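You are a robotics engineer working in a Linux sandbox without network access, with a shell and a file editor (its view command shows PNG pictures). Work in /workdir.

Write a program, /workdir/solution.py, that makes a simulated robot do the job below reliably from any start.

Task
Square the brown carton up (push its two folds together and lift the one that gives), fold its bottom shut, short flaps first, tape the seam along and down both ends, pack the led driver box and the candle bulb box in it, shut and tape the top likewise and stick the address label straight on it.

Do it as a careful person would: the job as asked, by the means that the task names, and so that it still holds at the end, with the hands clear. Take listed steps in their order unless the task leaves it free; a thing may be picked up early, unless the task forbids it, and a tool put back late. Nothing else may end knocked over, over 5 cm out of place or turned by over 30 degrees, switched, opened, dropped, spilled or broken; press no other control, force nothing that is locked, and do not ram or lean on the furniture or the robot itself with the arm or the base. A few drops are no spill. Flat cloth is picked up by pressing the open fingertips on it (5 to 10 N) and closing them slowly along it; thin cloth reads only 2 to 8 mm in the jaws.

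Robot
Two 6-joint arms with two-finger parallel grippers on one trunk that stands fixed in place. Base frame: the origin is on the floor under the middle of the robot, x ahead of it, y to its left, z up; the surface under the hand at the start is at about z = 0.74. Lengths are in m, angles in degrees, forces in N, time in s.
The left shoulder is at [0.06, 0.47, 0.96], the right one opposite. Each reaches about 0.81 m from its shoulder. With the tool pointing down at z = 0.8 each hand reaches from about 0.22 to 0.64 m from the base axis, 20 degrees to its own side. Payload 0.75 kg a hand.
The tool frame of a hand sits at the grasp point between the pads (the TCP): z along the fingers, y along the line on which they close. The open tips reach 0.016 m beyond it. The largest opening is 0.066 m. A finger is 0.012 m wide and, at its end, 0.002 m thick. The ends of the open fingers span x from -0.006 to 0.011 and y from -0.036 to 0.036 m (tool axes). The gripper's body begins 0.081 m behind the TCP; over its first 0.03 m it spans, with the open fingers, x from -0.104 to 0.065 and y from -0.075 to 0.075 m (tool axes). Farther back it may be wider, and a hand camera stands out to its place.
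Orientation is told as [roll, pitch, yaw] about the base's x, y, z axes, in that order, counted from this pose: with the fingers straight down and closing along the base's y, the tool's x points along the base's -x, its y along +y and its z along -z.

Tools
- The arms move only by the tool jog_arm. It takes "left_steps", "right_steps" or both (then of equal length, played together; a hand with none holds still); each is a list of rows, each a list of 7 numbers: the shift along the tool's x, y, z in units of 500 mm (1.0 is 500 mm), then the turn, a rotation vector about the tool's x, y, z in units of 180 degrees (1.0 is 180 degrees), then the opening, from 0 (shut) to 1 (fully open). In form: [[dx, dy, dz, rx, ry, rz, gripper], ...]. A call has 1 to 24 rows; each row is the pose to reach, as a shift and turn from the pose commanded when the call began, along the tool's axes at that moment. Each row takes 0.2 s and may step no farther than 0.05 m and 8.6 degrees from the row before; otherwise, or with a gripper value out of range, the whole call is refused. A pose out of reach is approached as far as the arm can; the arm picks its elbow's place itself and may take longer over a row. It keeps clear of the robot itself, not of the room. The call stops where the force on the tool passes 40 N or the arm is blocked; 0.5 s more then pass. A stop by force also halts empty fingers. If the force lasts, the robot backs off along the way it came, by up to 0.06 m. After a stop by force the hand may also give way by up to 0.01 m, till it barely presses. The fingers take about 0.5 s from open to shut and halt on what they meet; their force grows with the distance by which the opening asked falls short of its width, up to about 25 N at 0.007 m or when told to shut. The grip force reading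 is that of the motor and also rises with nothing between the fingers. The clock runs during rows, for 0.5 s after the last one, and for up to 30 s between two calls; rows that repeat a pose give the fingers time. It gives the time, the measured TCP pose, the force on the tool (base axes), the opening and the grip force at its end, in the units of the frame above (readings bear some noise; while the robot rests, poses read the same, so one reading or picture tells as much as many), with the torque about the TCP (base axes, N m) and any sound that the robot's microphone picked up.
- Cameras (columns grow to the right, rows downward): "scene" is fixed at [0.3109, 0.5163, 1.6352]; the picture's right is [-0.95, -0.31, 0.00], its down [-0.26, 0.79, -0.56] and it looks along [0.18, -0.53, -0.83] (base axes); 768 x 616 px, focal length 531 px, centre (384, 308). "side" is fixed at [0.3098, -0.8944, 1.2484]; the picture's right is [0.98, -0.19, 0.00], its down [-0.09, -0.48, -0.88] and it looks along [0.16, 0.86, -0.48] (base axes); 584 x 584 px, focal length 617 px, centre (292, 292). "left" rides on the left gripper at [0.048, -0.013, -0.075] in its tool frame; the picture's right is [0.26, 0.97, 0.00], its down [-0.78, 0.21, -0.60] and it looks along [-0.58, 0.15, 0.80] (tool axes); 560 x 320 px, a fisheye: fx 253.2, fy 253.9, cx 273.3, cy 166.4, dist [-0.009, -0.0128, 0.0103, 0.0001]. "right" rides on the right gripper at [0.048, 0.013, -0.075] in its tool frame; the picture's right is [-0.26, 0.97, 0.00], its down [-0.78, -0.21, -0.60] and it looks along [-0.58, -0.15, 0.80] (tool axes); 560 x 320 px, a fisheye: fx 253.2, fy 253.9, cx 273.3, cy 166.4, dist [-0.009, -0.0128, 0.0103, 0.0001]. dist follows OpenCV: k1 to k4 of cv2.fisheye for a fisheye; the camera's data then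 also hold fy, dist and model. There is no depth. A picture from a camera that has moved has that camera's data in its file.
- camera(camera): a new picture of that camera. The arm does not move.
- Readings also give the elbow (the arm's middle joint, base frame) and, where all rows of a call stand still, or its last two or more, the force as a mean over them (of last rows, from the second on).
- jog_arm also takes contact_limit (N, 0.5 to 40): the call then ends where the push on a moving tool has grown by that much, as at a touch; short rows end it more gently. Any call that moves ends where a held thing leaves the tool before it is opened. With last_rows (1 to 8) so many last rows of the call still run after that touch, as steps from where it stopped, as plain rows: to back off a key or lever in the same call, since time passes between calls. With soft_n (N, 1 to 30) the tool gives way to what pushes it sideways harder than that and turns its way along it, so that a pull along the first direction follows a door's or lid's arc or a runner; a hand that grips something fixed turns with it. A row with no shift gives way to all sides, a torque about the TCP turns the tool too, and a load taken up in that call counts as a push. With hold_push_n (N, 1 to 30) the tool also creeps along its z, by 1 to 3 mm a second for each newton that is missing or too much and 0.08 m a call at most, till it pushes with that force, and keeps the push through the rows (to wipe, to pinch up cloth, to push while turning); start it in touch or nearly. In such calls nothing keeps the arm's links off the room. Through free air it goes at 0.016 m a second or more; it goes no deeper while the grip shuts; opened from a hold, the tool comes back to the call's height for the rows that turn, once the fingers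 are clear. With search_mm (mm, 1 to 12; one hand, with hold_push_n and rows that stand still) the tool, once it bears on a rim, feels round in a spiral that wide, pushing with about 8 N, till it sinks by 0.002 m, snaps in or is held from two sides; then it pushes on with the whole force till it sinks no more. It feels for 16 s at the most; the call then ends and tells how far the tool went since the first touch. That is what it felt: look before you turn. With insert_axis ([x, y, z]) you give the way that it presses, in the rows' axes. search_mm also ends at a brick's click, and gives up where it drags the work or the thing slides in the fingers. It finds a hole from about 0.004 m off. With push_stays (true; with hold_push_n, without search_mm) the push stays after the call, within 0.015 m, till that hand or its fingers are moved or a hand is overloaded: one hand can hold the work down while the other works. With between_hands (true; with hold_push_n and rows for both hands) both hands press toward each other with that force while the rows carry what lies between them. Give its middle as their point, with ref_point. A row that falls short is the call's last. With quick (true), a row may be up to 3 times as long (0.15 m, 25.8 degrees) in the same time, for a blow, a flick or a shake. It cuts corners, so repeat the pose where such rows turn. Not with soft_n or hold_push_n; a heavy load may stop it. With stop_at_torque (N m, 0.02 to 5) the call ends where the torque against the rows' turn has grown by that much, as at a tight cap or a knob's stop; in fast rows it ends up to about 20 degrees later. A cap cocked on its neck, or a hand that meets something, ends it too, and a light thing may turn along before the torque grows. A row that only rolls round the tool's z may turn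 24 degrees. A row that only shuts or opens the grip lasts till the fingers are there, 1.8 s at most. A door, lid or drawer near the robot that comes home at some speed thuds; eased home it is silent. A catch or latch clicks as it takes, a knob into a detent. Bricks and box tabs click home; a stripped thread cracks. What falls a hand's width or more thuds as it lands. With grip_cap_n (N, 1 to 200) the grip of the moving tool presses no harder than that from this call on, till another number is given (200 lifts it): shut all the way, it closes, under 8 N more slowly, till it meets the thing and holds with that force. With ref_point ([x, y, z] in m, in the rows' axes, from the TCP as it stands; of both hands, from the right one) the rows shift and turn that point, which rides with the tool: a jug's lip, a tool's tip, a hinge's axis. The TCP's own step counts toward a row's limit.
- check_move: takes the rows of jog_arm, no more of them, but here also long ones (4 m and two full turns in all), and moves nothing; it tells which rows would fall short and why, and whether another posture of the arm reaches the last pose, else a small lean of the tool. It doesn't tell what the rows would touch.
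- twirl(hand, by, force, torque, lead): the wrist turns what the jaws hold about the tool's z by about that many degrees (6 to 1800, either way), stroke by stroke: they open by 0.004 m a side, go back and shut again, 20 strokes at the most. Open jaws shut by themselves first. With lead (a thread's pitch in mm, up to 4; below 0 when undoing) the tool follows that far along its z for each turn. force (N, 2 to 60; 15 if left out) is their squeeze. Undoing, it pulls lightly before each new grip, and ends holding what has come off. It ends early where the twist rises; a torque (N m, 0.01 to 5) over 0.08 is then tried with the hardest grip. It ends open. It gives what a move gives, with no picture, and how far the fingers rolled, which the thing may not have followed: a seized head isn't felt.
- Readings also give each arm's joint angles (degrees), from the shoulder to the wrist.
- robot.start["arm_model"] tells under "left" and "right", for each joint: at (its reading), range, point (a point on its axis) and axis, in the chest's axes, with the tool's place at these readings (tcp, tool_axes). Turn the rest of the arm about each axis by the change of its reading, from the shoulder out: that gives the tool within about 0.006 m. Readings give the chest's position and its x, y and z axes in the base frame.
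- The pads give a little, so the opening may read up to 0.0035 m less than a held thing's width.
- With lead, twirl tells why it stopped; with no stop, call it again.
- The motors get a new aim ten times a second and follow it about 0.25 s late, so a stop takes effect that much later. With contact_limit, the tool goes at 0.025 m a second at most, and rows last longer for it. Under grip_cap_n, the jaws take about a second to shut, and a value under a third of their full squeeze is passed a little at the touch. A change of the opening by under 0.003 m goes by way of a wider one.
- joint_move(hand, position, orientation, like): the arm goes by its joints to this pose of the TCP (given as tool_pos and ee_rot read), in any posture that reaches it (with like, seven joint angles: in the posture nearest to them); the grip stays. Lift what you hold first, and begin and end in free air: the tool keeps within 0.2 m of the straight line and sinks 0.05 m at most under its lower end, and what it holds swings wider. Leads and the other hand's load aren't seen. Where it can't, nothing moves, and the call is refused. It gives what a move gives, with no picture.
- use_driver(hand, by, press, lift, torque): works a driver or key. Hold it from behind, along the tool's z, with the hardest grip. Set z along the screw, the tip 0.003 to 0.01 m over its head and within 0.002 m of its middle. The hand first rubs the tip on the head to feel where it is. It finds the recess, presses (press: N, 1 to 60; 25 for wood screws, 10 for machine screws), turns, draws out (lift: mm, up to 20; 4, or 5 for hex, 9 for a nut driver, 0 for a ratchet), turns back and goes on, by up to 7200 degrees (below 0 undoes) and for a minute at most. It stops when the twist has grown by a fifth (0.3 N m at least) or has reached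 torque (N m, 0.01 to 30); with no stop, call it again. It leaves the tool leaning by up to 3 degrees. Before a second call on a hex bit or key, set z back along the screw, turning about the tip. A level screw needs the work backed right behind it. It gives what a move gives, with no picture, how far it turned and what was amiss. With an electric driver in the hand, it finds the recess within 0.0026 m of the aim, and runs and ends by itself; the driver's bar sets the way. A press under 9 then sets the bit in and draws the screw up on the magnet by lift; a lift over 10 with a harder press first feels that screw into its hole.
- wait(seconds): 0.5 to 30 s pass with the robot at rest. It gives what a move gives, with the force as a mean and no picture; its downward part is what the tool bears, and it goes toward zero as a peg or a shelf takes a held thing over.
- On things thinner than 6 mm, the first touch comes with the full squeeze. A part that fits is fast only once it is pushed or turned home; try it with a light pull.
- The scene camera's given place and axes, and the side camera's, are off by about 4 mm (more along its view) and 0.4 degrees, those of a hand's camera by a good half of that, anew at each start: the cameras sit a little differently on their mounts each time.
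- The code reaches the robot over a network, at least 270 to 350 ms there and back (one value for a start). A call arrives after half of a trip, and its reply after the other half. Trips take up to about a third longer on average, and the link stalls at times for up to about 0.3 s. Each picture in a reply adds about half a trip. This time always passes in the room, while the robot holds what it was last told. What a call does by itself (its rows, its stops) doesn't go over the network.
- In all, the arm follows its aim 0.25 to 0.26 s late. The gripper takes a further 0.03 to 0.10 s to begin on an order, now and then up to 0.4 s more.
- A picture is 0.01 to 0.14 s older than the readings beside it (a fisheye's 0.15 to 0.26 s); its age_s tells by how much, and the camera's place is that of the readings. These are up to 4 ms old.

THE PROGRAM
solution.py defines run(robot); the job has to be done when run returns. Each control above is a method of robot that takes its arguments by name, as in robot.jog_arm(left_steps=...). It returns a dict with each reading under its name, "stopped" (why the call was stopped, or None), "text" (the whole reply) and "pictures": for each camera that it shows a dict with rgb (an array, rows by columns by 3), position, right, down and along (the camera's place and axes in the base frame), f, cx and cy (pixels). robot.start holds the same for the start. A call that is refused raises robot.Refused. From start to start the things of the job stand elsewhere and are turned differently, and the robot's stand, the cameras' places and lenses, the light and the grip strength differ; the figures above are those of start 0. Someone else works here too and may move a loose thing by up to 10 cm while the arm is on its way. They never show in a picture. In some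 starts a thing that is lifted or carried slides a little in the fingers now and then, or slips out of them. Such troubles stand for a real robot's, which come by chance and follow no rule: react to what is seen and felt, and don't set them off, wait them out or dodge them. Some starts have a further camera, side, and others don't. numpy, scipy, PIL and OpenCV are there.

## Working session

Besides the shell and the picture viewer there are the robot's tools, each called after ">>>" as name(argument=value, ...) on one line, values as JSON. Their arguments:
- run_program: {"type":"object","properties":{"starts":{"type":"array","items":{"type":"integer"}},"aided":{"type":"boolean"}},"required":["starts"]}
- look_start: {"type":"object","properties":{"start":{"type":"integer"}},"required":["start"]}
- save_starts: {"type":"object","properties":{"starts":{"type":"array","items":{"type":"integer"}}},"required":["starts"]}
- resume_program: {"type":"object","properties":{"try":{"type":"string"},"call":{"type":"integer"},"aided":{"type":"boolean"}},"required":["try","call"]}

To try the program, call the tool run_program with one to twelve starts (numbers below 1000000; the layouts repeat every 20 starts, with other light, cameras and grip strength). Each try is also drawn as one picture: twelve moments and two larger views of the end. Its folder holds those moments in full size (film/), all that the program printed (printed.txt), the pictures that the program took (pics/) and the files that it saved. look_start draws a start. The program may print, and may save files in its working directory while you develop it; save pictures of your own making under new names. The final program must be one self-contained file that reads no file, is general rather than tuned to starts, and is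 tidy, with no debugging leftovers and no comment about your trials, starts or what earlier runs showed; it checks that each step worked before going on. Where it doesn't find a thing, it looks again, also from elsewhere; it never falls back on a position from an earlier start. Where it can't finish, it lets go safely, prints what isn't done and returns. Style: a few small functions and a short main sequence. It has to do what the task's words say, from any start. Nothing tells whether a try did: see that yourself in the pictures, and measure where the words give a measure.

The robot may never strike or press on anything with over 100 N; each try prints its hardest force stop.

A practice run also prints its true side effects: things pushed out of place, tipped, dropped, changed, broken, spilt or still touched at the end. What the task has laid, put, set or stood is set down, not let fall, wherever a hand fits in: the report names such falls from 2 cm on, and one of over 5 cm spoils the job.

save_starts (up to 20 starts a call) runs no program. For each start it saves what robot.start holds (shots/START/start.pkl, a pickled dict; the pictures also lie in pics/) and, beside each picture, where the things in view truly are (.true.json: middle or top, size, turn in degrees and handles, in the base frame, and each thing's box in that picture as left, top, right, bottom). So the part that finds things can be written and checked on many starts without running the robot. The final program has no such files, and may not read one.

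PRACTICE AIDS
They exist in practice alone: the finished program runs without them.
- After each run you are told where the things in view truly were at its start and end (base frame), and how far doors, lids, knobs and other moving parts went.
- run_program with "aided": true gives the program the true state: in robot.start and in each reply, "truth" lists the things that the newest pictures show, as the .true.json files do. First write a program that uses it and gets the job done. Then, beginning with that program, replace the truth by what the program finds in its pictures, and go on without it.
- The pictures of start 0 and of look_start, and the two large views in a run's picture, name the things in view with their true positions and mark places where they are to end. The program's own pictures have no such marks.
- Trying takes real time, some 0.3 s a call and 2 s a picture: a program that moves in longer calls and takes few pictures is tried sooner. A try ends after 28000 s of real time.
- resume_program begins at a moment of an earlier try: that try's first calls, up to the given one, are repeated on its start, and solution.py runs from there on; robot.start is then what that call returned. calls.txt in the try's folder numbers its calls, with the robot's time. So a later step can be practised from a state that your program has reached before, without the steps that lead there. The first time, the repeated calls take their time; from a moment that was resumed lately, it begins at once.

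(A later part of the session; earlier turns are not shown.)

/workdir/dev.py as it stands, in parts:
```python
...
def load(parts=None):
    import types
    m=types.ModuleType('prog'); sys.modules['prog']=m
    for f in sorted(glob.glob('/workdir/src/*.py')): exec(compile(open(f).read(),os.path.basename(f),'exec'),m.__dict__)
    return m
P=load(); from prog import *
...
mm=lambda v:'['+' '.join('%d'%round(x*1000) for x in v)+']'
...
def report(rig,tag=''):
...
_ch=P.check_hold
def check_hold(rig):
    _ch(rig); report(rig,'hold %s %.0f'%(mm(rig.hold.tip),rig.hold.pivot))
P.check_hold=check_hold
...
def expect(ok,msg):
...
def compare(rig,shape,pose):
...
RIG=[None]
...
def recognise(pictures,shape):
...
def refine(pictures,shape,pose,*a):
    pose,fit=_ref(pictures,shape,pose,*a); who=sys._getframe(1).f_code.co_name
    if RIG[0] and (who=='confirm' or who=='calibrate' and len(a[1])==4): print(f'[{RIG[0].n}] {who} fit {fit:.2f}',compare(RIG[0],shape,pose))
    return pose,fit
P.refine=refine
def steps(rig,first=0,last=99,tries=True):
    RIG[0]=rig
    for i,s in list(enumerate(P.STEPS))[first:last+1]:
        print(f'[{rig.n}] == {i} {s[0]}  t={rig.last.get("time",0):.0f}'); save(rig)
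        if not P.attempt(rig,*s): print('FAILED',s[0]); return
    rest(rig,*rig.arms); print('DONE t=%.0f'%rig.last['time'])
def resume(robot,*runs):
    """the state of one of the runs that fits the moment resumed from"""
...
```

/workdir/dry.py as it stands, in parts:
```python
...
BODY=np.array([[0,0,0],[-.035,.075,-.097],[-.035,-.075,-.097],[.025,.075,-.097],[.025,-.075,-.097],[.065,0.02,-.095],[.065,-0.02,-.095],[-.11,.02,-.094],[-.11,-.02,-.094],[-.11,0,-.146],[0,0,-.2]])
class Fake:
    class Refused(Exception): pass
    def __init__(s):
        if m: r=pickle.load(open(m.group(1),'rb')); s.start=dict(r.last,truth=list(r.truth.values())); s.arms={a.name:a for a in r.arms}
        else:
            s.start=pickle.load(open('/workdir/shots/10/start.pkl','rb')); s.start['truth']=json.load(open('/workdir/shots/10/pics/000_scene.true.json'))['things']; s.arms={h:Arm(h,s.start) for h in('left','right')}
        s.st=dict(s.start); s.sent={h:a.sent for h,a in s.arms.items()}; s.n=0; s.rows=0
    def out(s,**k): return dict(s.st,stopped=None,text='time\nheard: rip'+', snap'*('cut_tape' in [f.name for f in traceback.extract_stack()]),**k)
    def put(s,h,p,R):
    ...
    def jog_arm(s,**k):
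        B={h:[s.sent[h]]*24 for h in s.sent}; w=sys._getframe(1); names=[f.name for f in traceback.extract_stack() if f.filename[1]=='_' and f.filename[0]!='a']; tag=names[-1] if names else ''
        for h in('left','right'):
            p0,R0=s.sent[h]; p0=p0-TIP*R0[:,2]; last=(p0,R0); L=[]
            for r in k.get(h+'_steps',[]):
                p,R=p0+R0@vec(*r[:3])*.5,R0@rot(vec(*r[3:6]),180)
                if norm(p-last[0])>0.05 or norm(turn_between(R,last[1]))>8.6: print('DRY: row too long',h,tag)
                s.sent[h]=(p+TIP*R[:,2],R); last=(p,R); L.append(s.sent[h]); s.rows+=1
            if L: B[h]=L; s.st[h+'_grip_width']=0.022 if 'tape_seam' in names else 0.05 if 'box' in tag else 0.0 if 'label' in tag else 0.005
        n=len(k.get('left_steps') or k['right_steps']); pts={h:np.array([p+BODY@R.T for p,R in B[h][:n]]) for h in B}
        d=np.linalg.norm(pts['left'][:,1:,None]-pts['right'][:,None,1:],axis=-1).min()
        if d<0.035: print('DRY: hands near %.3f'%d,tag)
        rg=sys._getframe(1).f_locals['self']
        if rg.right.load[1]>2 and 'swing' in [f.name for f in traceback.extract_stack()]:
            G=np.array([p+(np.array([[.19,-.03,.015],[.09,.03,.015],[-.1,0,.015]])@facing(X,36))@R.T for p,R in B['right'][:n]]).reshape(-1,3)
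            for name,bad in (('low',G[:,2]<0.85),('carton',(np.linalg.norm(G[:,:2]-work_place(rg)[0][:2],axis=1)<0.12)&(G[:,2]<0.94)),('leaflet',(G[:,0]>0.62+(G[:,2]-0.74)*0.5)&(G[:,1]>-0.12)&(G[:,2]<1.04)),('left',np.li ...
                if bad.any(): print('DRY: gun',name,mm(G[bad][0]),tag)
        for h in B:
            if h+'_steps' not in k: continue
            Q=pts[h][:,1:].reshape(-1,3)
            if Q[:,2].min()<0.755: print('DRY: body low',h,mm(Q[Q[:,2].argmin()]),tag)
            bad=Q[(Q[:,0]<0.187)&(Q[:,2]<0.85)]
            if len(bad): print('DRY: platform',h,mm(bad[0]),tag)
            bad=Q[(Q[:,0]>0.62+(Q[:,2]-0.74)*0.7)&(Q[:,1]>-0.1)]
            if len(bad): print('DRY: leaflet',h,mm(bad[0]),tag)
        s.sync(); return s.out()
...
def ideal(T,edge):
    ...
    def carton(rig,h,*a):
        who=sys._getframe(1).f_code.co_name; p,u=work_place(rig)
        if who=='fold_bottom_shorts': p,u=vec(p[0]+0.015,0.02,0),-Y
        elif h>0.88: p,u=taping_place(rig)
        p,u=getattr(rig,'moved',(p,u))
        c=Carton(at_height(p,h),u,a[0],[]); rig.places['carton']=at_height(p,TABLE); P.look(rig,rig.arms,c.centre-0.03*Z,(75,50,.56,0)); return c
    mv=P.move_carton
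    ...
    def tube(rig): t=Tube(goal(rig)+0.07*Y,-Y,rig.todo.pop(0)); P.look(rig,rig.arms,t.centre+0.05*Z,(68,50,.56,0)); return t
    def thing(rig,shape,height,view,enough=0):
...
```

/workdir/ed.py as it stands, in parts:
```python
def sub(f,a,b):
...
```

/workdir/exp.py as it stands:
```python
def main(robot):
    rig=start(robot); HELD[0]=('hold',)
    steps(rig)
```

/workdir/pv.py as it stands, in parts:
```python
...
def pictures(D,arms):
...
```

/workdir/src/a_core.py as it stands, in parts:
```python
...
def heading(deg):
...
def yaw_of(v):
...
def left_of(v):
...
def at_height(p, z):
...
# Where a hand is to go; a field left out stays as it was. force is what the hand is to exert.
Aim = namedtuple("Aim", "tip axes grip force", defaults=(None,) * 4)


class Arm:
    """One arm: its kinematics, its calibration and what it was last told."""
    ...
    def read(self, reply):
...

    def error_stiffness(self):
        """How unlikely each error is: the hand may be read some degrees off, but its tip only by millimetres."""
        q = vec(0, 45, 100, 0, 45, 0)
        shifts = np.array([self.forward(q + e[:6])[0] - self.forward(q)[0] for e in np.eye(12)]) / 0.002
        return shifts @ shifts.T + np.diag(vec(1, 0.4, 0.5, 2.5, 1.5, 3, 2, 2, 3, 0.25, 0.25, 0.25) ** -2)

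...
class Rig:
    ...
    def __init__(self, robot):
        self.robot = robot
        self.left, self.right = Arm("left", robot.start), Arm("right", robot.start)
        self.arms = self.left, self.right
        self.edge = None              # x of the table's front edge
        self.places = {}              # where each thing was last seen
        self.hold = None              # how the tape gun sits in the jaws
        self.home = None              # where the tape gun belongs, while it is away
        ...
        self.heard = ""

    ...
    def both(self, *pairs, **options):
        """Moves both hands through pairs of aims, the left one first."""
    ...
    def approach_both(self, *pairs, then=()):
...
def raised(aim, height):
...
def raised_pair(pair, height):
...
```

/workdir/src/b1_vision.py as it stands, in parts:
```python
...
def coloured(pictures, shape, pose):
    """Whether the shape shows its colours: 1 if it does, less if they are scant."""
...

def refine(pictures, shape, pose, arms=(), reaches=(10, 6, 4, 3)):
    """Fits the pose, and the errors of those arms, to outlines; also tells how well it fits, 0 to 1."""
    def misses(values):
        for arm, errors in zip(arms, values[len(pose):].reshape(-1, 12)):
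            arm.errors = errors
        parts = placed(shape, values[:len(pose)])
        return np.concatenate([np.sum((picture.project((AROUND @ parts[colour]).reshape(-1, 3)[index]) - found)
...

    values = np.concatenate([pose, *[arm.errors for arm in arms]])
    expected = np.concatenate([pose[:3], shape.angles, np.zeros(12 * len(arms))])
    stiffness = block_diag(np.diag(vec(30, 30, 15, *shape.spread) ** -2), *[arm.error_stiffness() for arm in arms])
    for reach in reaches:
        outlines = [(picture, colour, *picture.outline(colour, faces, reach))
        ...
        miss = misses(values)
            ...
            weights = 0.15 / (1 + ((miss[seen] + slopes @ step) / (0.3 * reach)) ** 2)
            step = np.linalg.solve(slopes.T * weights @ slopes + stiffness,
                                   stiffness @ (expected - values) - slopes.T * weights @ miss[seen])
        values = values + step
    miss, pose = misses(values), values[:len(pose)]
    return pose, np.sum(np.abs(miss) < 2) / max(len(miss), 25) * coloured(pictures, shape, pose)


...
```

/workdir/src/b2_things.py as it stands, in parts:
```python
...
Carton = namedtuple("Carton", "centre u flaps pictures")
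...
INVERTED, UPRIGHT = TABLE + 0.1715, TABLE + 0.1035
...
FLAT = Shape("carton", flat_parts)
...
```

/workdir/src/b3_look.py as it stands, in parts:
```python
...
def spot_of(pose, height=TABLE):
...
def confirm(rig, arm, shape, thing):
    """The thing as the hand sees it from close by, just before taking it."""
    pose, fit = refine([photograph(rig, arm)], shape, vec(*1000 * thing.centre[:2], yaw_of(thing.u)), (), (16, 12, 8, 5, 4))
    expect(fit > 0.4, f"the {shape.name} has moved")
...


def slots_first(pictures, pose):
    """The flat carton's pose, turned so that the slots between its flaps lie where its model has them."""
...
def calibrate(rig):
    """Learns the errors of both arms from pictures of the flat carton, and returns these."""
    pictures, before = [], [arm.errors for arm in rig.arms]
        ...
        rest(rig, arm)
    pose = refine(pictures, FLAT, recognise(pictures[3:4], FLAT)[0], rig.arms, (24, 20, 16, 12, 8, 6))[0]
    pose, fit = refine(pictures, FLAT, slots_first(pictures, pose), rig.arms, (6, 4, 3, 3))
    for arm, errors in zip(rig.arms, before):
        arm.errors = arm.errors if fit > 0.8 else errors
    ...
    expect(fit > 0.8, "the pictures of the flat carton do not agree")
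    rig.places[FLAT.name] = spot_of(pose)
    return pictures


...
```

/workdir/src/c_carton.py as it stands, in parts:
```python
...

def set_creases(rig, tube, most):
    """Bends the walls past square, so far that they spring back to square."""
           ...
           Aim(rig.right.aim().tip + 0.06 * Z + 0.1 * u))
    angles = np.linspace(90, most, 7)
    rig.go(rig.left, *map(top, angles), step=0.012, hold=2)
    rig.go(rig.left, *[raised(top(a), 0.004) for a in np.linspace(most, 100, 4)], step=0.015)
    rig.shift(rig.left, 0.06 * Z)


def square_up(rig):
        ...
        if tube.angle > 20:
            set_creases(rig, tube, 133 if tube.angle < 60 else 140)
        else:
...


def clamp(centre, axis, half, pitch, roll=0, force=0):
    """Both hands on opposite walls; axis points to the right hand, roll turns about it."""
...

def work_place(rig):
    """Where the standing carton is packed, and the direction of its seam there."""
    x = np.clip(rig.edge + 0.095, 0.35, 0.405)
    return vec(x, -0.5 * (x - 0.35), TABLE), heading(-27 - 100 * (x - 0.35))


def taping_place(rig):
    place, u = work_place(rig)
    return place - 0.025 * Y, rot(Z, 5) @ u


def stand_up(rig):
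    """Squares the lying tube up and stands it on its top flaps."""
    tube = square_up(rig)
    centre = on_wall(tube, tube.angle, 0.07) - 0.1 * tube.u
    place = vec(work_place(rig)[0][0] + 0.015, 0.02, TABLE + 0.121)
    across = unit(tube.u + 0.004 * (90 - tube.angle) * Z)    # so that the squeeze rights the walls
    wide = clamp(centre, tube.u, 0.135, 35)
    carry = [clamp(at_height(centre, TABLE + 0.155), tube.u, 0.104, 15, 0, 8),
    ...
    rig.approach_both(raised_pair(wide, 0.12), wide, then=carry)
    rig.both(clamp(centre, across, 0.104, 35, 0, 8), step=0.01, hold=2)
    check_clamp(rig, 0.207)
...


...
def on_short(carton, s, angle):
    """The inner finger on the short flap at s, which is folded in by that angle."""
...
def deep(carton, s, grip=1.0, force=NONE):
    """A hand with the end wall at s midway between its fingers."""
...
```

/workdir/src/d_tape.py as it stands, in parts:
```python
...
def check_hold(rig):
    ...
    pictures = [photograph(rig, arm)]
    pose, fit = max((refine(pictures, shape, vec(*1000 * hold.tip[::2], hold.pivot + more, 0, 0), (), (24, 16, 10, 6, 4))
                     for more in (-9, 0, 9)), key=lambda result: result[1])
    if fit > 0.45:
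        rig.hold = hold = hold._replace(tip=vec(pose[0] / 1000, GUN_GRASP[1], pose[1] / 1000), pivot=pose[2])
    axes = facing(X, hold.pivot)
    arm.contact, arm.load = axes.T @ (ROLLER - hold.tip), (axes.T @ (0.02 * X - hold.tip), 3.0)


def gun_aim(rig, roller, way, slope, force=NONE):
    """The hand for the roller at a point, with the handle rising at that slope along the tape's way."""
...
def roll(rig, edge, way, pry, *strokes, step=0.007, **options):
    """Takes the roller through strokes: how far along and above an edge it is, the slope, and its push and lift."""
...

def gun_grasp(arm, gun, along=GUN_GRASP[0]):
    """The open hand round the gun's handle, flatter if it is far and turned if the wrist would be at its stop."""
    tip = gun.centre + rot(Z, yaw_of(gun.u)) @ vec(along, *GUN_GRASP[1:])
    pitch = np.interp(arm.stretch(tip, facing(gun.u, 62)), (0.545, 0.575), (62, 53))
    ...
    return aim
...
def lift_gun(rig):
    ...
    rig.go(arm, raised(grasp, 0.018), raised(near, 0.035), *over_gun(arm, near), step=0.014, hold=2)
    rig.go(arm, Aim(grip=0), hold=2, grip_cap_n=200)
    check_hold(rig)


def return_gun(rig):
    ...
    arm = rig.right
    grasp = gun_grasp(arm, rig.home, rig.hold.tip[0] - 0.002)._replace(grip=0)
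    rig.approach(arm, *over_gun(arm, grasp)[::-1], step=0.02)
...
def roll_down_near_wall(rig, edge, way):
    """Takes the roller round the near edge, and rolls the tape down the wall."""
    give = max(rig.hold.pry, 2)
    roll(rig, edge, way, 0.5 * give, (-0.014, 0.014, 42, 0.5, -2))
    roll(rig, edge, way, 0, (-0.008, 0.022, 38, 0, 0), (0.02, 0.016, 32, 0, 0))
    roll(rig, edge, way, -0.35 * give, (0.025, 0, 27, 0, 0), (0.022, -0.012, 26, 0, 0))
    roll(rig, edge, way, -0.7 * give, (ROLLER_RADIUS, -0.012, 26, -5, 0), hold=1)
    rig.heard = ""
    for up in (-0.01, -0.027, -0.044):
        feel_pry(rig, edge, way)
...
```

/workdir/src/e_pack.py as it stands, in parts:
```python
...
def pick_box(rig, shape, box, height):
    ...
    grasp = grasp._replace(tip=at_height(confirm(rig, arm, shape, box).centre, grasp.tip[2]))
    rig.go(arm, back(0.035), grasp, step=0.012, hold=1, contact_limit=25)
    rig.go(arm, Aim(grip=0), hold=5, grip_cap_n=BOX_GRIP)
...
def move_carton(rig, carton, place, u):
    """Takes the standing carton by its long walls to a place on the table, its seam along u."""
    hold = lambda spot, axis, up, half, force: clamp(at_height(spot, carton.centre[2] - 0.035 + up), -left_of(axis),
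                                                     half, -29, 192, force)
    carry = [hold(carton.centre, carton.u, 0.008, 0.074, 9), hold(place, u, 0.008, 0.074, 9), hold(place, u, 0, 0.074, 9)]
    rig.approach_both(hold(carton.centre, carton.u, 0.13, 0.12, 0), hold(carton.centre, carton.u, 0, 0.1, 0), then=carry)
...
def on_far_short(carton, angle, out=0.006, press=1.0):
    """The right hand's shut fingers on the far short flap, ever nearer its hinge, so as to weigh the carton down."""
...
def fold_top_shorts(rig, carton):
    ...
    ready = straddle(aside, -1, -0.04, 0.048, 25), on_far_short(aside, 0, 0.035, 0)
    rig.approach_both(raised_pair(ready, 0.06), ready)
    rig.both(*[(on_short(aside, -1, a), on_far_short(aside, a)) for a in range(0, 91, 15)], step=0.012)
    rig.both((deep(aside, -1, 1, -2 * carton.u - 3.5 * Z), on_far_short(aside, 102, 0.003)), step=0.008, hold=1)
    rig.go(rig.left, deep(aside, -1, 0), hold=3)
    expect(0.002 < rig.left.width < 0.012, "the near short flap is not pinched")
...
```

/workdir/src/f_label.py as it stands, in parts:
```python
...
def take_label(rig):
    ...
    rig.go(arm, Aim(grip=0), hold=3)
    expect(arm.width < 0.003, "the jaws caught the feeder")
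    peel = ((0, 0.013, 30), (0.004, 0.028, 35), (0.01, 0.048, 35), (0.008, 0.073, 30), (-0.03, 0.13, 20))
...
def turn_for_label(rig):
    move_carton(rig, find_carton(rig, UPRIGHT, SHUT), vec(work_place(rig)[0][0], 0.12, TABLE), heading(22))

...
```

View /workdir/v/a.png

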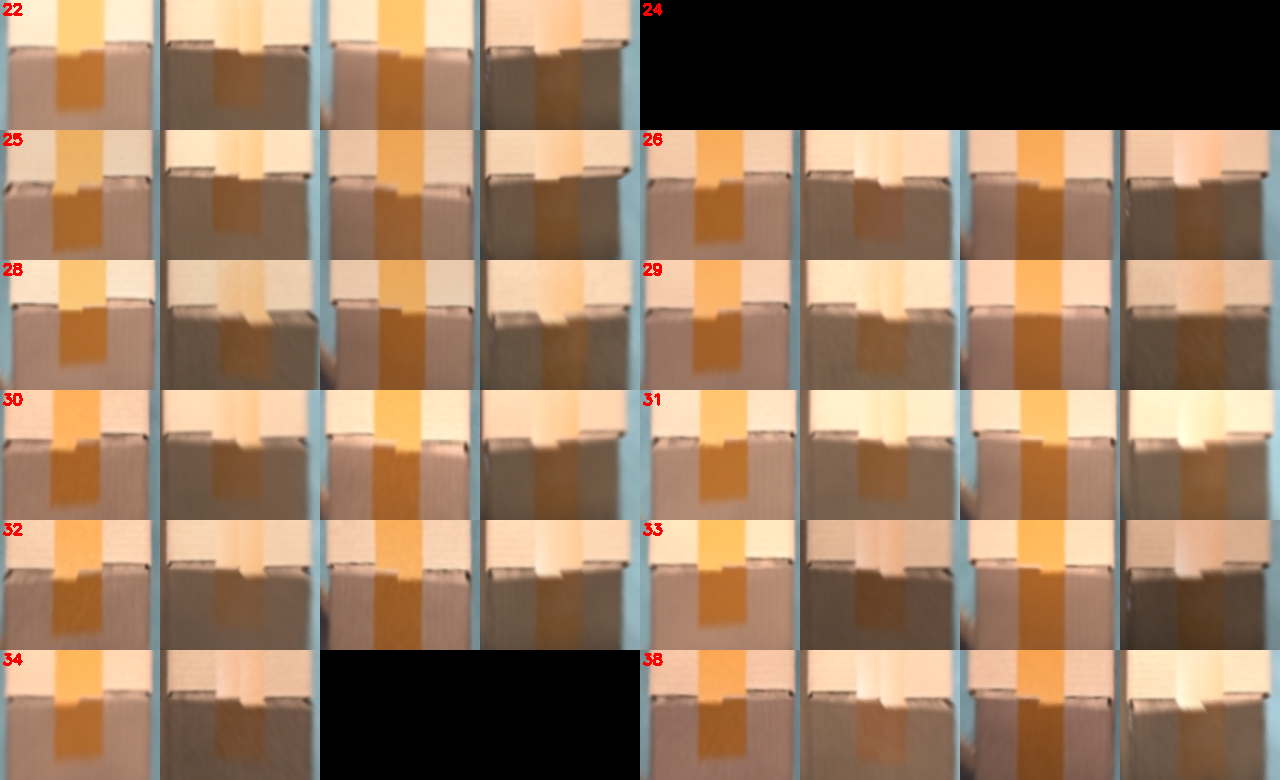

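```bash
cd /workdir && cp -r src src_088 && cat ed.py && python3 - <<'E'
from ed import sub
B1,B2,B3=['/workdir/src/'+n for n in('b1_vision.py','b2_things.py','b3_look.py')]
# A: the calibration builds on the earlier one
sub(B1,'''def refine(pictures, shape, pose, arms=(), reaches=(10, 6, 4, 3)):
    """Fits the pose, and the errors of those arms, to outlines; also tells how well it fits, 0 to 1."""
    def misses(values):
        for arm, errors in zip(arms, values[len(pose):].reshape(-1, 12)):
            arm.errors = errors
''','''def adjust(pictures, shape, pose, reaches, belief):
    """Fits the pose and the arms' errors to outlines; gives the pose, its fit from 0 to 1, and the new belief."""
    def misses(values):
        for arm, errors in zip(belief.arms, values[len(pose):].reshape(-1, 12)):
            arm.errors = errors
''')
sub(B1,'''    values = np.concatenate([pose, *[arm.errors for arm in arms]])
    expected = np.concatenate([pose[:3], shape.angles, np.zeros(12 * len(arms))])
    stiffness = block_diag(np.diag(vec(30, 30, 15, *shape.spread) ** -2), *[arm.error_stiffness() for arm in arms])
''','''    values = np.concatenate([pose, *[arm.errors for arm in belief.arms]])
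    expected = np.concatenate([pose[:3], shape.angles, belief.errors])
    stiffness = np.linalg.inv(block_diag(np.diag(vec(30, 30, 15, *shape.spread) ** 2), belief.covariance))
''')
sub(B1,'''            step = np.linalg.solve(slopes.T * weights @ slopes + stiffness,
                                   stiffness @ (expected - values) - slopes.T * weights @ miss[seen])
        values = values + step
    miss, pose = misses(values), values[:len(pose)]
    return pose, np.sum(np.abs(miss) < 2) / max(len(miss), 25) * coloured(pictures, shape, pose)
''','''            covariance = np.linalg.inv(slopes.T * weights @ slopes + stiffness)
            step = covariance @ (stiffness @ (expected - values) - slopes.T * weights @ miss[seen])
        values = values + step
    miss, n = misses(values), len(pose)
    fit = np.sum(np.abs(miss) < 2) / max(len(miss), 25) * coloured(pictures, shape, values[:n])
    return values[:n], fit, Belief(belief.arms, values[n:], covariance[n:, n:])


def refine(pictures, shape, pose, reaches=(10, 6, 4, 3)):
    """Fits the pose alone to outlines within so many pixels; gives it and its fit."""
    return adjust(pictures, shape, pose, reaches, Belief((), (), np.eye(0)))[:2]
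''')
sub('a','''    def error_stiffness(self):
        """How unlikely each error is: the hand may be read some degrees off, but its tip only by millimetres."""''','''    def error_covariance(self):
        """How the errors spread: the hand may be read some degrees off, but its tip only by millimetres."""''')
sub('a','''        return shifts @ shifts.T + np.diag(vec(1, 0.4, 0.5, 2.5, 1.5, 3, 2, 2, 3, 0.25, 0.25, 0.25) ** -2)''','''        spread = vec(1, 0.4, 0.5, 2.5, 1.5, 3, 2, 2, 3, 0.25, 0.25, 0.25)
        return np.linalg.inv(shifts @ shifts.T + np.diag(spread ** -2))''')
sub('a','''defaults=(None,) * 4)
''','''defaults=(None,) * 4)
# What is known of the errors of some arms.
Belief = namedtuple("Belief", "arms errors covariance")
''')
sub('a','''        self.edge = None ''','''        self.belief = Belief(self.arms, np.zeros(24), block_diag(*[arm.error_covariance() for arm in self.arms]))
        self.edge = None ''')
sub(B3,'''    """Learns the errors of both arms from pictures of the flat carton, and returns these."""''','''    """Learns more of the errors of both arms from pictures of the flat carton, and returns these pictures."""''')
sub(B3,'''    pose = refine(pictures, FLAT, recognise(pictures[3:4], FLAT)[0], rig.arms, (24, 20, 16, 12, 8, 6))[0]
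    pose, fit = refine(pictures, FLAT, slots_first(pictures, pose), rig.arms, (6, 4, 3, 3))
''','''    pose = adjust(pictures, FLAT, recognise(pictures[3:4], FLAT)[0], (24, 20, 16, 12, 8, 6), rig.belief)[0]
    pose, fit, belief = adjust(pictures, FLAT, slots_first(pictures, pose), (6, 4, 3, 3), rig.belief)
''')
sub(B3,'''    rig.places[FLAT.name] = spot_of(pose)
    return pictures''','''    rig.belief, rig.places[FLAT.name] = belief, spot_of(pose)
    return pictures''')
sub(B3,'yaw_of(thing.u)), (), (16, 12, 8, 5, 4))','yaw_of(thing.u)), (16, 12, 8, 5, 4))')
# B
sub('d','''    give = max(rig.hold.pry, 2)''','''    give = np.clip(rig.hold.pry, 2, 6)''')
sub('d','''(0.025, 0, 27, 0, 0), (0.022, -0.012, 26, 0, 0))
    roll(rig, edge, way, -0.7 * give, (ROLLER_RADIUS, -0.012, 26, -5, 0), hold=1)
    rig.heard = ""
    for up in (-0.01, -0.027, -0.044):''','''(0.025, 0, 27, 0, 0), (0.022, -0.018, 26, 0, 0))
    roll(rig, edge, way, -0.7 * give, (ROLLER_RADIUS, -0.018, 26, -5, 0), hold=1)
    rig.heard = ""
    for up in (-0.011, -0.027, -0.044):''')
# C
sub('d','''def check_hold(rig):
    """Brings the hold on the gun up to date from a picture of it."""''','''def check_hold(rig):
    """Brings the hold on the gun up to date from a picture, and sees that the gun has not slid in the jaws."""''')
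sub('d','''    pose, fit = max((refine(pictures, shape, vec(*1000 * hold.tip[::2], hold.pivot + more, 0, 0), (), (24, 16, 10, 6, 4))
                     for more in (-9, 0, 9)), key=lambda result: result[1])
''','''    starts = [vec(1000 * hold.tip[0], 1000 * hold.tip[2] + up, hold.pivot + more, 0, 0)
              for up, more in ((0, -9), (0, 0), (0, 9), (18, 0), (18, -15))]
    pose, fit = max((refine(pictures, shape, start, (24, 16, 10, 6, 4)) for start in starts), key=lambda found: found[1])
''')
sub('d','''(axes.T @ (0.02 * X - hold.tip), 3.0)
''','''(axes.T @ (0.02 * X - hold.tip), 3.0)
    expect(hold.tip[2] < -0.003 and abs(hold.pivot - 39) < 13, "the tape gun has slid in the jaws")
    return fit
''')
sub('d','''    rig.go(arm, Aim(grip=0), hold=2, grip_cap_n=200)
    check_hold(rig)
''','''    rig.go(arm, Aim(grip=0), hold=2, grip_cap_n=200)
    expect(check_hold(rig) > 0.45, "the tape gun does not lie well in the jaws")
''')
sub('d','''def gun_grasp(arm, gun, along=GUN_GRASP[0]):''','''def gun_grasp(arm, gun, spot=GUN_GRASP):''')
sub('d',''' @ vec(along, *GUN_GRASP[1:])''',''' @ spot''')
sub('d','''    grasp = gun_grasp(arm, rig.home, rig.hold.tip[0] - 0.002)._replace(grip=0)''','''    grasp = gun_grasp(arm, rig.home, rig.hold.tip - (0.002, 0, 0.003))._replace(grip=0)''')
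# D
sub('c','''            set_creases(rig, tube, 133 if tube.angle < 60 else 140)''','''            set_creases(rig, tube)''')
sub('c','def set_creases(rig, tube, most):','def set_creases(rig, tube):')
sub('c','''    angles = np.linspace(90, most, 7)
    rig.go(rig.left, *map(top, angles), step=0.012, hold=2)
    rig.go(rig.left, *[raised(top(a), 0.004) for a in np.linspace(most, 100, 4)], step=0.015)''','''    rig.go(rig.left, *map(top, np.linspace(90, 140, 7)), step=0.012, hold=2)
    rig.go(rig.left, *[raised(top(a), 0.004) for a in np.linspace(140, 100, 4)], step=0.015)''')
sub('c','''    wide = clamp(centre, tube.u, 0.135, 35)''','''    wide = clamp(centre - 0.012 * tube.u, tube.u, 0.137, 35)    # the right hand is to touch first''')
sub('c','''    rig.both(clamp(centre, across, 0.104, 35, 0, 8), step=0.01, hold=2)''','''    rig.both(clamp(centre - 0.006 * tube.u, across, 0.104, 35, 0, 8), step=0.01, hold=2)''')
# E
sub('c','''def work_place(rig):
    """Where the standing carton is packed, and the direction of its seam there."""
    x = np.clip(rig.edge + 0.095, 0.35, 0.405)
    return vec(x, -0.5 * (x - 0.35), TABLE), heading(-27 - 100 * (x - 0.35))


def taping_place(rig):
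    place, u = work_place(rig)
    return place - 0.025 * Y, rot(Z, 5) @ u
''','''def taping_place(rig):
    """Where the standing carton is taped, and the direction of its seam there."""
    x = np.clip(rig.edge + 0.095, 0.35, 0.405)
    return vec(x, 0.15 - 0.5 * x, TABLE), heading(13 - 100 * x)


def packing_place(rig):
    """Where it is packed: far enough out for the hands to keep off the robot."""
    place, u = taping_place(rig)
    return vec(max(place[0], 0.37), place[1] + 0.03, TABLE), rot(Z, -4) @ u
''')
sub('c','vec(work_place(rig)[0][0] + 0.015','vec(taping_place(rig)[0][0] + 0.015')
sub('f','vec(work_place(rig)[0][0], 0.12','vec(taping_place(rig)[0][0], 0.12')
sub('e','place, u = work_place(rig)','place, u = packing_place(rig)')
sub('e','''    hold = lambda spot, axis, up, half, force: clamp(at_height(spot, carton.centre[2] - 0.035 + up), -left_of(axis),
                                                     half, -29, 192, force)
''','''    def hold(spot, axis, up, half, force):
        return clamp(at_height(spot + 0.018 * axis, UPRIGHT - 0.035 + up), -left_of(axis), half, -29, 192, force)

''')
sub('e','''    """Takes the standing carton by its long walls to a place on the table, its seam along u."""''','''    """Takes the packed carton by its long walls, beside the boxes, to a place on the table, its seam along u."""''')
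# F
sub('e','''    rig.approach_both(raised_pair(ready, 0.06), ready)
    rig.both(*[(on_short(aside, -1, a), on_far_short(aside, a)) for a in range(0, 91, 15)], step=0.012)
    rig.both((deep(aside, -1, 1, -2 * carton.u - 3.5 * Z), on_far_short(aside, 102, 0.003)), step=0.008, hold=1)
''','''    fold = [(on_short(aside, -1, a), on_far_short(aside, a)) for a in range(0, 91, 15)]
    dip = deep(aside, -1, 1, -2 * carton.u - 3.5 * Z), on_far_short(aside, 102, 0.003)
    rig.approach_both(raised_pair(ready, 0.06), ready, then=[*fold, dip])
    rig.both(*fold, step=0.012)
    rig.both(dip, step=0.008, hold=1)
''')
# G, H
sub('f','arm.width < 0.003','arm.width < 0.0055')
sub('e','contact_limit=25','contact_limit=20')
# harness
sub('/workdir/dev.py','''    if RIG[0] and (who=='confirm' or who=='calibrate' and len(a[1])==4): print''','''    if RIG[0] and who=='confirm': print''')
sub('/workdir/dev.py','''P.refine=refine
''','''P.refine=refine
_adj=P.adjust
def adjust(pictures,shape,pose,reaches,belief):
    r=_adj(pictures,shape,pose,reaches,belief)
    if RIG[0] and belief.arms and len(reaches)==4: print(f'[{RIG[0].n}] calibrate fit {r[1]:.2f}',compare(RIG[0],shape,r[0]))
    return r
P.adjust=adjust
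''')
sub('/workdir/dev.py','''    _ch(rig); report(rig,'hold %s %.0f'%(mm(rig.hold.tip),rig.hold.pivot))''','''    try: return _ch(rig)
    finally: report(rig,'hold %s %.0f'%(mm(rig.hold.tip),rig.hold.pivot))''')
s=open('/workdir/dry.py').read().replace('work_place(rg)','taping_place(rg)').replace("p,u=work_place(rig)","p,u=packing_place(rig)")
s=s.replace("        c=Carton(at_height(p,h)","        p,u=p+RND.uniform(-1,1,3)*(0.012,0.012,0)*NOISE,rot(Z,RND.uniform(-5,5)*NOISE)@u\n        c=Carton(at_height(p,h)").replace("class Fake:","NOISE=float(os.environ.get('SEED',0))>0; RND=np.random.default_rng(int(os.environ.get('SEED',0)))\nclass Fake:")
open('/workdir/dry.py','w').write(s)
E
for l in 0 3 15 18; do PIV=39 python3 dry.py $l | cut -c1-150; done
```

```text
def sub(f,a,b):
    f=[x for x in __import__('glob').glob('/workdir/src/*.py') if x.split('/')[-1].startswith(f)][0] if not f.endswith('.py') else f
    s=open(f).read(); assert s.count(a)==1,(f,s.count(a),a); open(f,'w').write(s.replace(a,b))
DRY: ['pick_box', 'approach'] right q4 76 margin 19 stretch 0.588 [42, 48, 39, 0, 93, -116] [42, 51, 53, 0, 76, -116]
DRY: ['return_gun', 'approach'] right q4 43 margin 7 stretch 0.538 [3, 15, 78, -6, 60, -168] [2, 44, 66, -7, 43, -166]
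DRY: ['tried', 'turn_over'] right q4 9 margin 18 stretch 0.292 [57, 26, 134, 15, -34, 151] [53, -16, 143, 19, -9, 143]
DRY: ['gather_longs', 'approach_both'] right q4 9 margin 49 stretch 0.329 [48, -5, 126, 21, 21, -28] [49, 6, 129, 52, 9, -61]
DRY: ['fold_top', 'gather_longs'] right q4 9 margin 49 stretch 0.380 [49, 6, 129, 52, 9, -61] [51, 12, 114, 22, 16, -28]
DRY: ['return_gun', 'approach'] right q4 43 margin 7 stretch 0.538 [3, 15, 78, -6, 60, -168] [2, 44, 66, -7, 43, -166] ok 5445 rows
DRY: ['tape_seam', 'lift_gun'] right q4 12 margin 7 stretch 0.415 [2, 35, 106, -21, 12, -151] [3, -9, 108, -6, 53, -168]
DRY: ['tape_seam', 'lift_gun'] right q4 53 margin 7 stretch 0.403 [3, -9, 108, -6, 53, -168] [3, -9, 108, -6, 53, -168]
DRY: ['return_gun', 'approach'] right q4 26 margin 7 stretch 0.414 [3, -9, 107, -6, 55, -168] [2, 22, 105, -10, 26, -163]
DRY: ['tried', 'turn_over'] right q4 28 margin 7 stretch 0.321 [49, 23, 141, -15, -57, -15] [59, 26, 127, 15, -28, 150]
DRY: ['tried', 'turn_over'] right q4 9 margin 16 stretch 0.297 [58, 26, 133, 12, -33, 152] [54, -15, 142, 2, -9, 158]
DRY: platform left [165 76 844] hold_seam
DRY: ['tape_seam', 'lift_gun'] right q4 12 margin 7 stretch 0.415 [2, 35, 106, -21, 12, -151] [3, -9, 108, -6, 53, -168]
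DRY: ['tape_seam', 'lift_gun'] right q4 53 margin 7 stretch 0.403 [3, -9, 108, -6, 53, -168] [3, -9, 108, -6, 53, -168]
DRY: ['return_gun', 'approach'] right q4 26 margin 7 stretch 0.414 [3, -9, 107, -6, 55, -168] [2, 22, 105, -10, 26, -163]
DRY: platform right [183 84 850] lay_label ok 5512 rows
DRY: ['grip_gun', 'approach'] right q4 30 margin 8 stretch 0.459 [0, 20, 94, -7, 38, -167] [0, 30, 93, -8, 30, -165]
DRY: ['tape_seam', 'lift_gun'] right q4 18 margin 6 stretch 0.459 [0, 41, 94, -13, 18, -160] [0, 0, 99, -5, 54, -169]
DRY: ['tape_seam', 'lift_gun'] right q4 54 margin 6 stretch 0.438 [0, 0, 99, -5, 54, -169] [0, 0, 99, -5, 54, -169]
DRY: ['return_gun', 'approach'] right q4 31 margin 6 stretch 0.458 [0, -1, 98, -5, 55, -169] [0, 29, 93, -8, 31, -165]
DRY: ['return_gun', 'shift'] right q4 24 margin 8 stretch 0.458 [0, 27, 101, -11, 24, -162] [0, 16, 93, -6, 43, -167]
DRY: ['tried', 'turn_over'] right q4 28 margin 7 stretch 0.321 [49, 23, 141, -15, -57, -15] [59, 26, 127, 15, -28, 150]
DRY: ['tried', 'turn_over'] right q4 9 margin 16 stretch 0.297 [58, 26, 133, 12, -33, 152] [54, -15, 142, 2, -9, 158]
DRY: platform left [153 109 847] hold_seam
DRY: ['grip_gun', 'approach'] right q4 30 margin 8 stretch 0.459 [0, 20, 94, -7, 38, -167] [0, 30, 93, -8, 30, -165]
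DRY: ['tape_seam', 'lift_gun'] right q4 18 margin 6 stretch 0.459 [0, 41, 94, -13, 18, -160] [0, 0, 99, -5, 54, -169]
DRY: ['tape_seam', 'lift_gun'] right q4 54 margin 6 stretch 0.438 [0, 0, 99, -5, 54, -169] [0, 0, 99, -5, 54, -169]
DRY: ['return_gun', 'approach'] right q4 31 margin 6 stretch 0.458 [0, -1, 98, -5, 55, -169] [0, 29, 93, -8, 31, -165]
DRY: ['return_gun', 'shift'] right q4 24 margin 8 stretch 0.458 [0, 27, 101, -11, 24, -162] [0, 16, 93, -6, 43, -167]
DRY: platform right [183 28 847] lay_label ok 5547 rows
DRY: ['tried', 'turn_over'] right q4 28 margin 7 stretch 0.321 [49, 23, 141, -15, -57, -15] [59, 26, 127, 15, -28, 150]
DRY: ['tried', 'turn_over'] right q4 9 margin 16 stretch 0.297 [58, 26, 133, 12, -33, 152] [54, -15, 142, 2, -9, 158]
DRY: platform left [153 109 847] hold_seam
DRY: gun carton [469 -18 927] roll_up_far_wall
DRY: platform right [183 84 850] lay_label ok 5612 rows
```

```bash
cd /workdir && time (for s in 1 2 3 4 5 6 7 8; do for l in 0 8 15; do echo "$s $l"; done; done | xargs -P2 -L1 bash -c 'SEED=$0 PIV=39 G="margin (-[0-9]+|[0-4]) |stretch 0.(59|6)|hands near|body low" python3 dry.py $1 | cut -c1-150 | sed "s/^/$0 $1 /"') 2>&1 | grep -v "^[0-9]* [0-9]*  ok" | head -40
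```

```text
1 8 DRY: ['tape_seam', 'lift_gun'] right q4 13 margin 4 stretch 0.423 [-8, 36, 104, 15, 13, 159] [-8, -7, 106, 4, 53, 171]
1 8 DRY: ['tape_seam', 'lift_gun'] right q4 53 margin 4 stretch 0.410 [-8, -7, 106, 4, 53, 171] [-8, -7, 106, 4, 53, 171]
1 8 DRY: ['return_gun', 'approach'] right q4 26 margin 4 stretch 0.422 [-8, -8, 106, 4, 54, 171] [-8, 23, 103, 7, 26, 167] ok 5332 rows
2 8 DRY: ['tape_seam', 'lift_gun'] right q4 13 margin 4 stretch 0.423 [-8, 36, 104, 15, 13, 159] [-8, -7, 106, 4, 53, 171]
2 8 DRY: ['tape_seam', 'lift_gun'] right q4 53 margin 4 stretch 0.410 [-8, -7, 106, 4, 53, 171] [-8, -7, 106, 4, 53, 171]
2 8 DRY: ['return_gun', 'approach'] right q4 26 margin 4 stretch 0.422 [-8, -8, 106, 4, 54, 171] [-8, 23, 103, 7, 26, 167] ok 5339 rows
3 8 DRY: ['tape_seam', 'lift_gun'] right q4 13 margin 4 stretch 0.423 [-8, 36, 104, 15, 13, 159] [-8, -7, 106, 4, 53, 171]
3 8 DRY: ['tape_seam', 'lift_gun'] right q4 53 margin 4 stretch 0.410 [-8, -7, 106, 4, 53, 171] [-8, -7, 106, 4, 53, 171]
3 8 DRY: ['return_gun', 'approach'] right q4 26 margin 4 stretch 0.422 [-8, -8, 106, 4, 54, 171] [-8, 23, 103, 7, 26, 167] ok 5289 rows
4 8 DRY: ['tape_seam', 'lift_gun'] right q4 13 margin 4 stretch 0.423 [-8, 36, 104, 15, 13, 159] [-8, -7, 106, 4, 53, 171]
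4 8 DRY: ['tape_seam', 'lift_gun'] right q4 53 margin 4 stretch 0.410 [-8, -7, 106, 4, 53, 171] [-8, -7, 106, 4, 53, 171]
4 8 DRY: ['return_gun', 'approach'] right q4 26 margin 4 stretch 0.422 [-8, -8, 106, 4, 54, 171] [-8, 23, 103, 7, 26, 167] ok 5345 rows
5 8 DRY: ['tape_seam', 'lift_gun'] right q4 13 margin 4 stretch 0.423 [-8, 36, 104, 15, 13, 159] [-8, -7, 106, 4, 53, 171]
5 8 DRY: ['tape_seam', 'lift_gun'] right q4 53 margin 4 stretch 0.410 [-8, -7, 106, 4, 53, 171] [-8, -7, 106, 4, 53, 171]
5 8 DRY: ['return_gun', 'approach'] right q4 26 margin 4 stretch 0.422 [-8, -8, 106, 4, 54, 171] [-8, 23, 103, 7, 26, 167] ok 5334 rows
6 8 DRY: ['tape_seam', 'lift_gun'] right q4 13 margin 4 stretch 0.423 [-8, 36, 104, 15, 13, 159] [-8, -7, 106, 4, 53, 171]
6 8 DRY: ['tape_seam', 'lift_gun'] right q4 53 margin 4 stretch 0.410 [-8, -7, 106, 4, 53, 171] [-8, -7, 106, 4, 53, 171]
6 8 DRY: ['return_gun', 'approach'] right q4 26 margin 4 stretch 0.422 [-8, -8, 106, 4, 54, 171] [-8, 23, 103, 7, 26, 167] ok 5372 rows
7 8 DRY: ['tape_seam', 'lift_gun'] right q4 13 margin 4 stretch 0.423 [-8, 36, 104, 15, 13, 159] [-8, -7, 106, 4, 53, 171]
7 8 DRY: ['tape_seam', 'lift_gun'] right q4 53 margin 4 stretch 0.410 [-8, -7, 106, 4, 53, 171] [-8, -7, 106, 4, 53, 171]
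7 8 DRY: ['return_gun', 'approach'] right q4 26 margin 4 stretch 0.422 [-8, -8, 106, 4, 54, 171] [-8, 23, 103, 7, 26, 167] ok 5342 rows
8 8 DRY: ['tape_seam', 'lift_gun'] right q4 13 margin 4 stretch 0.423 [-8, 36, 104, 15, 13, 159] [-8, -7, 106, 4, 53, 171]
8 8 DRY: ['tape_seam', 'lift_gun'] right q4 53 margin 4 stretch 0.410 [-8, -7, 106, 4, 53, 171] [-8, -7, 106, 4, 53, 171]
8 8 DRY: ['return_gun', 'approach'] right q4 26 margin 4 stretch 0.422 [-8, -8, 106, 4, 54, 171] [-8, 23, 103, 7, 26, 167] ok 5377 rows
real	0m39.048s
user	1m15.440s
sys	0m1.356s
```

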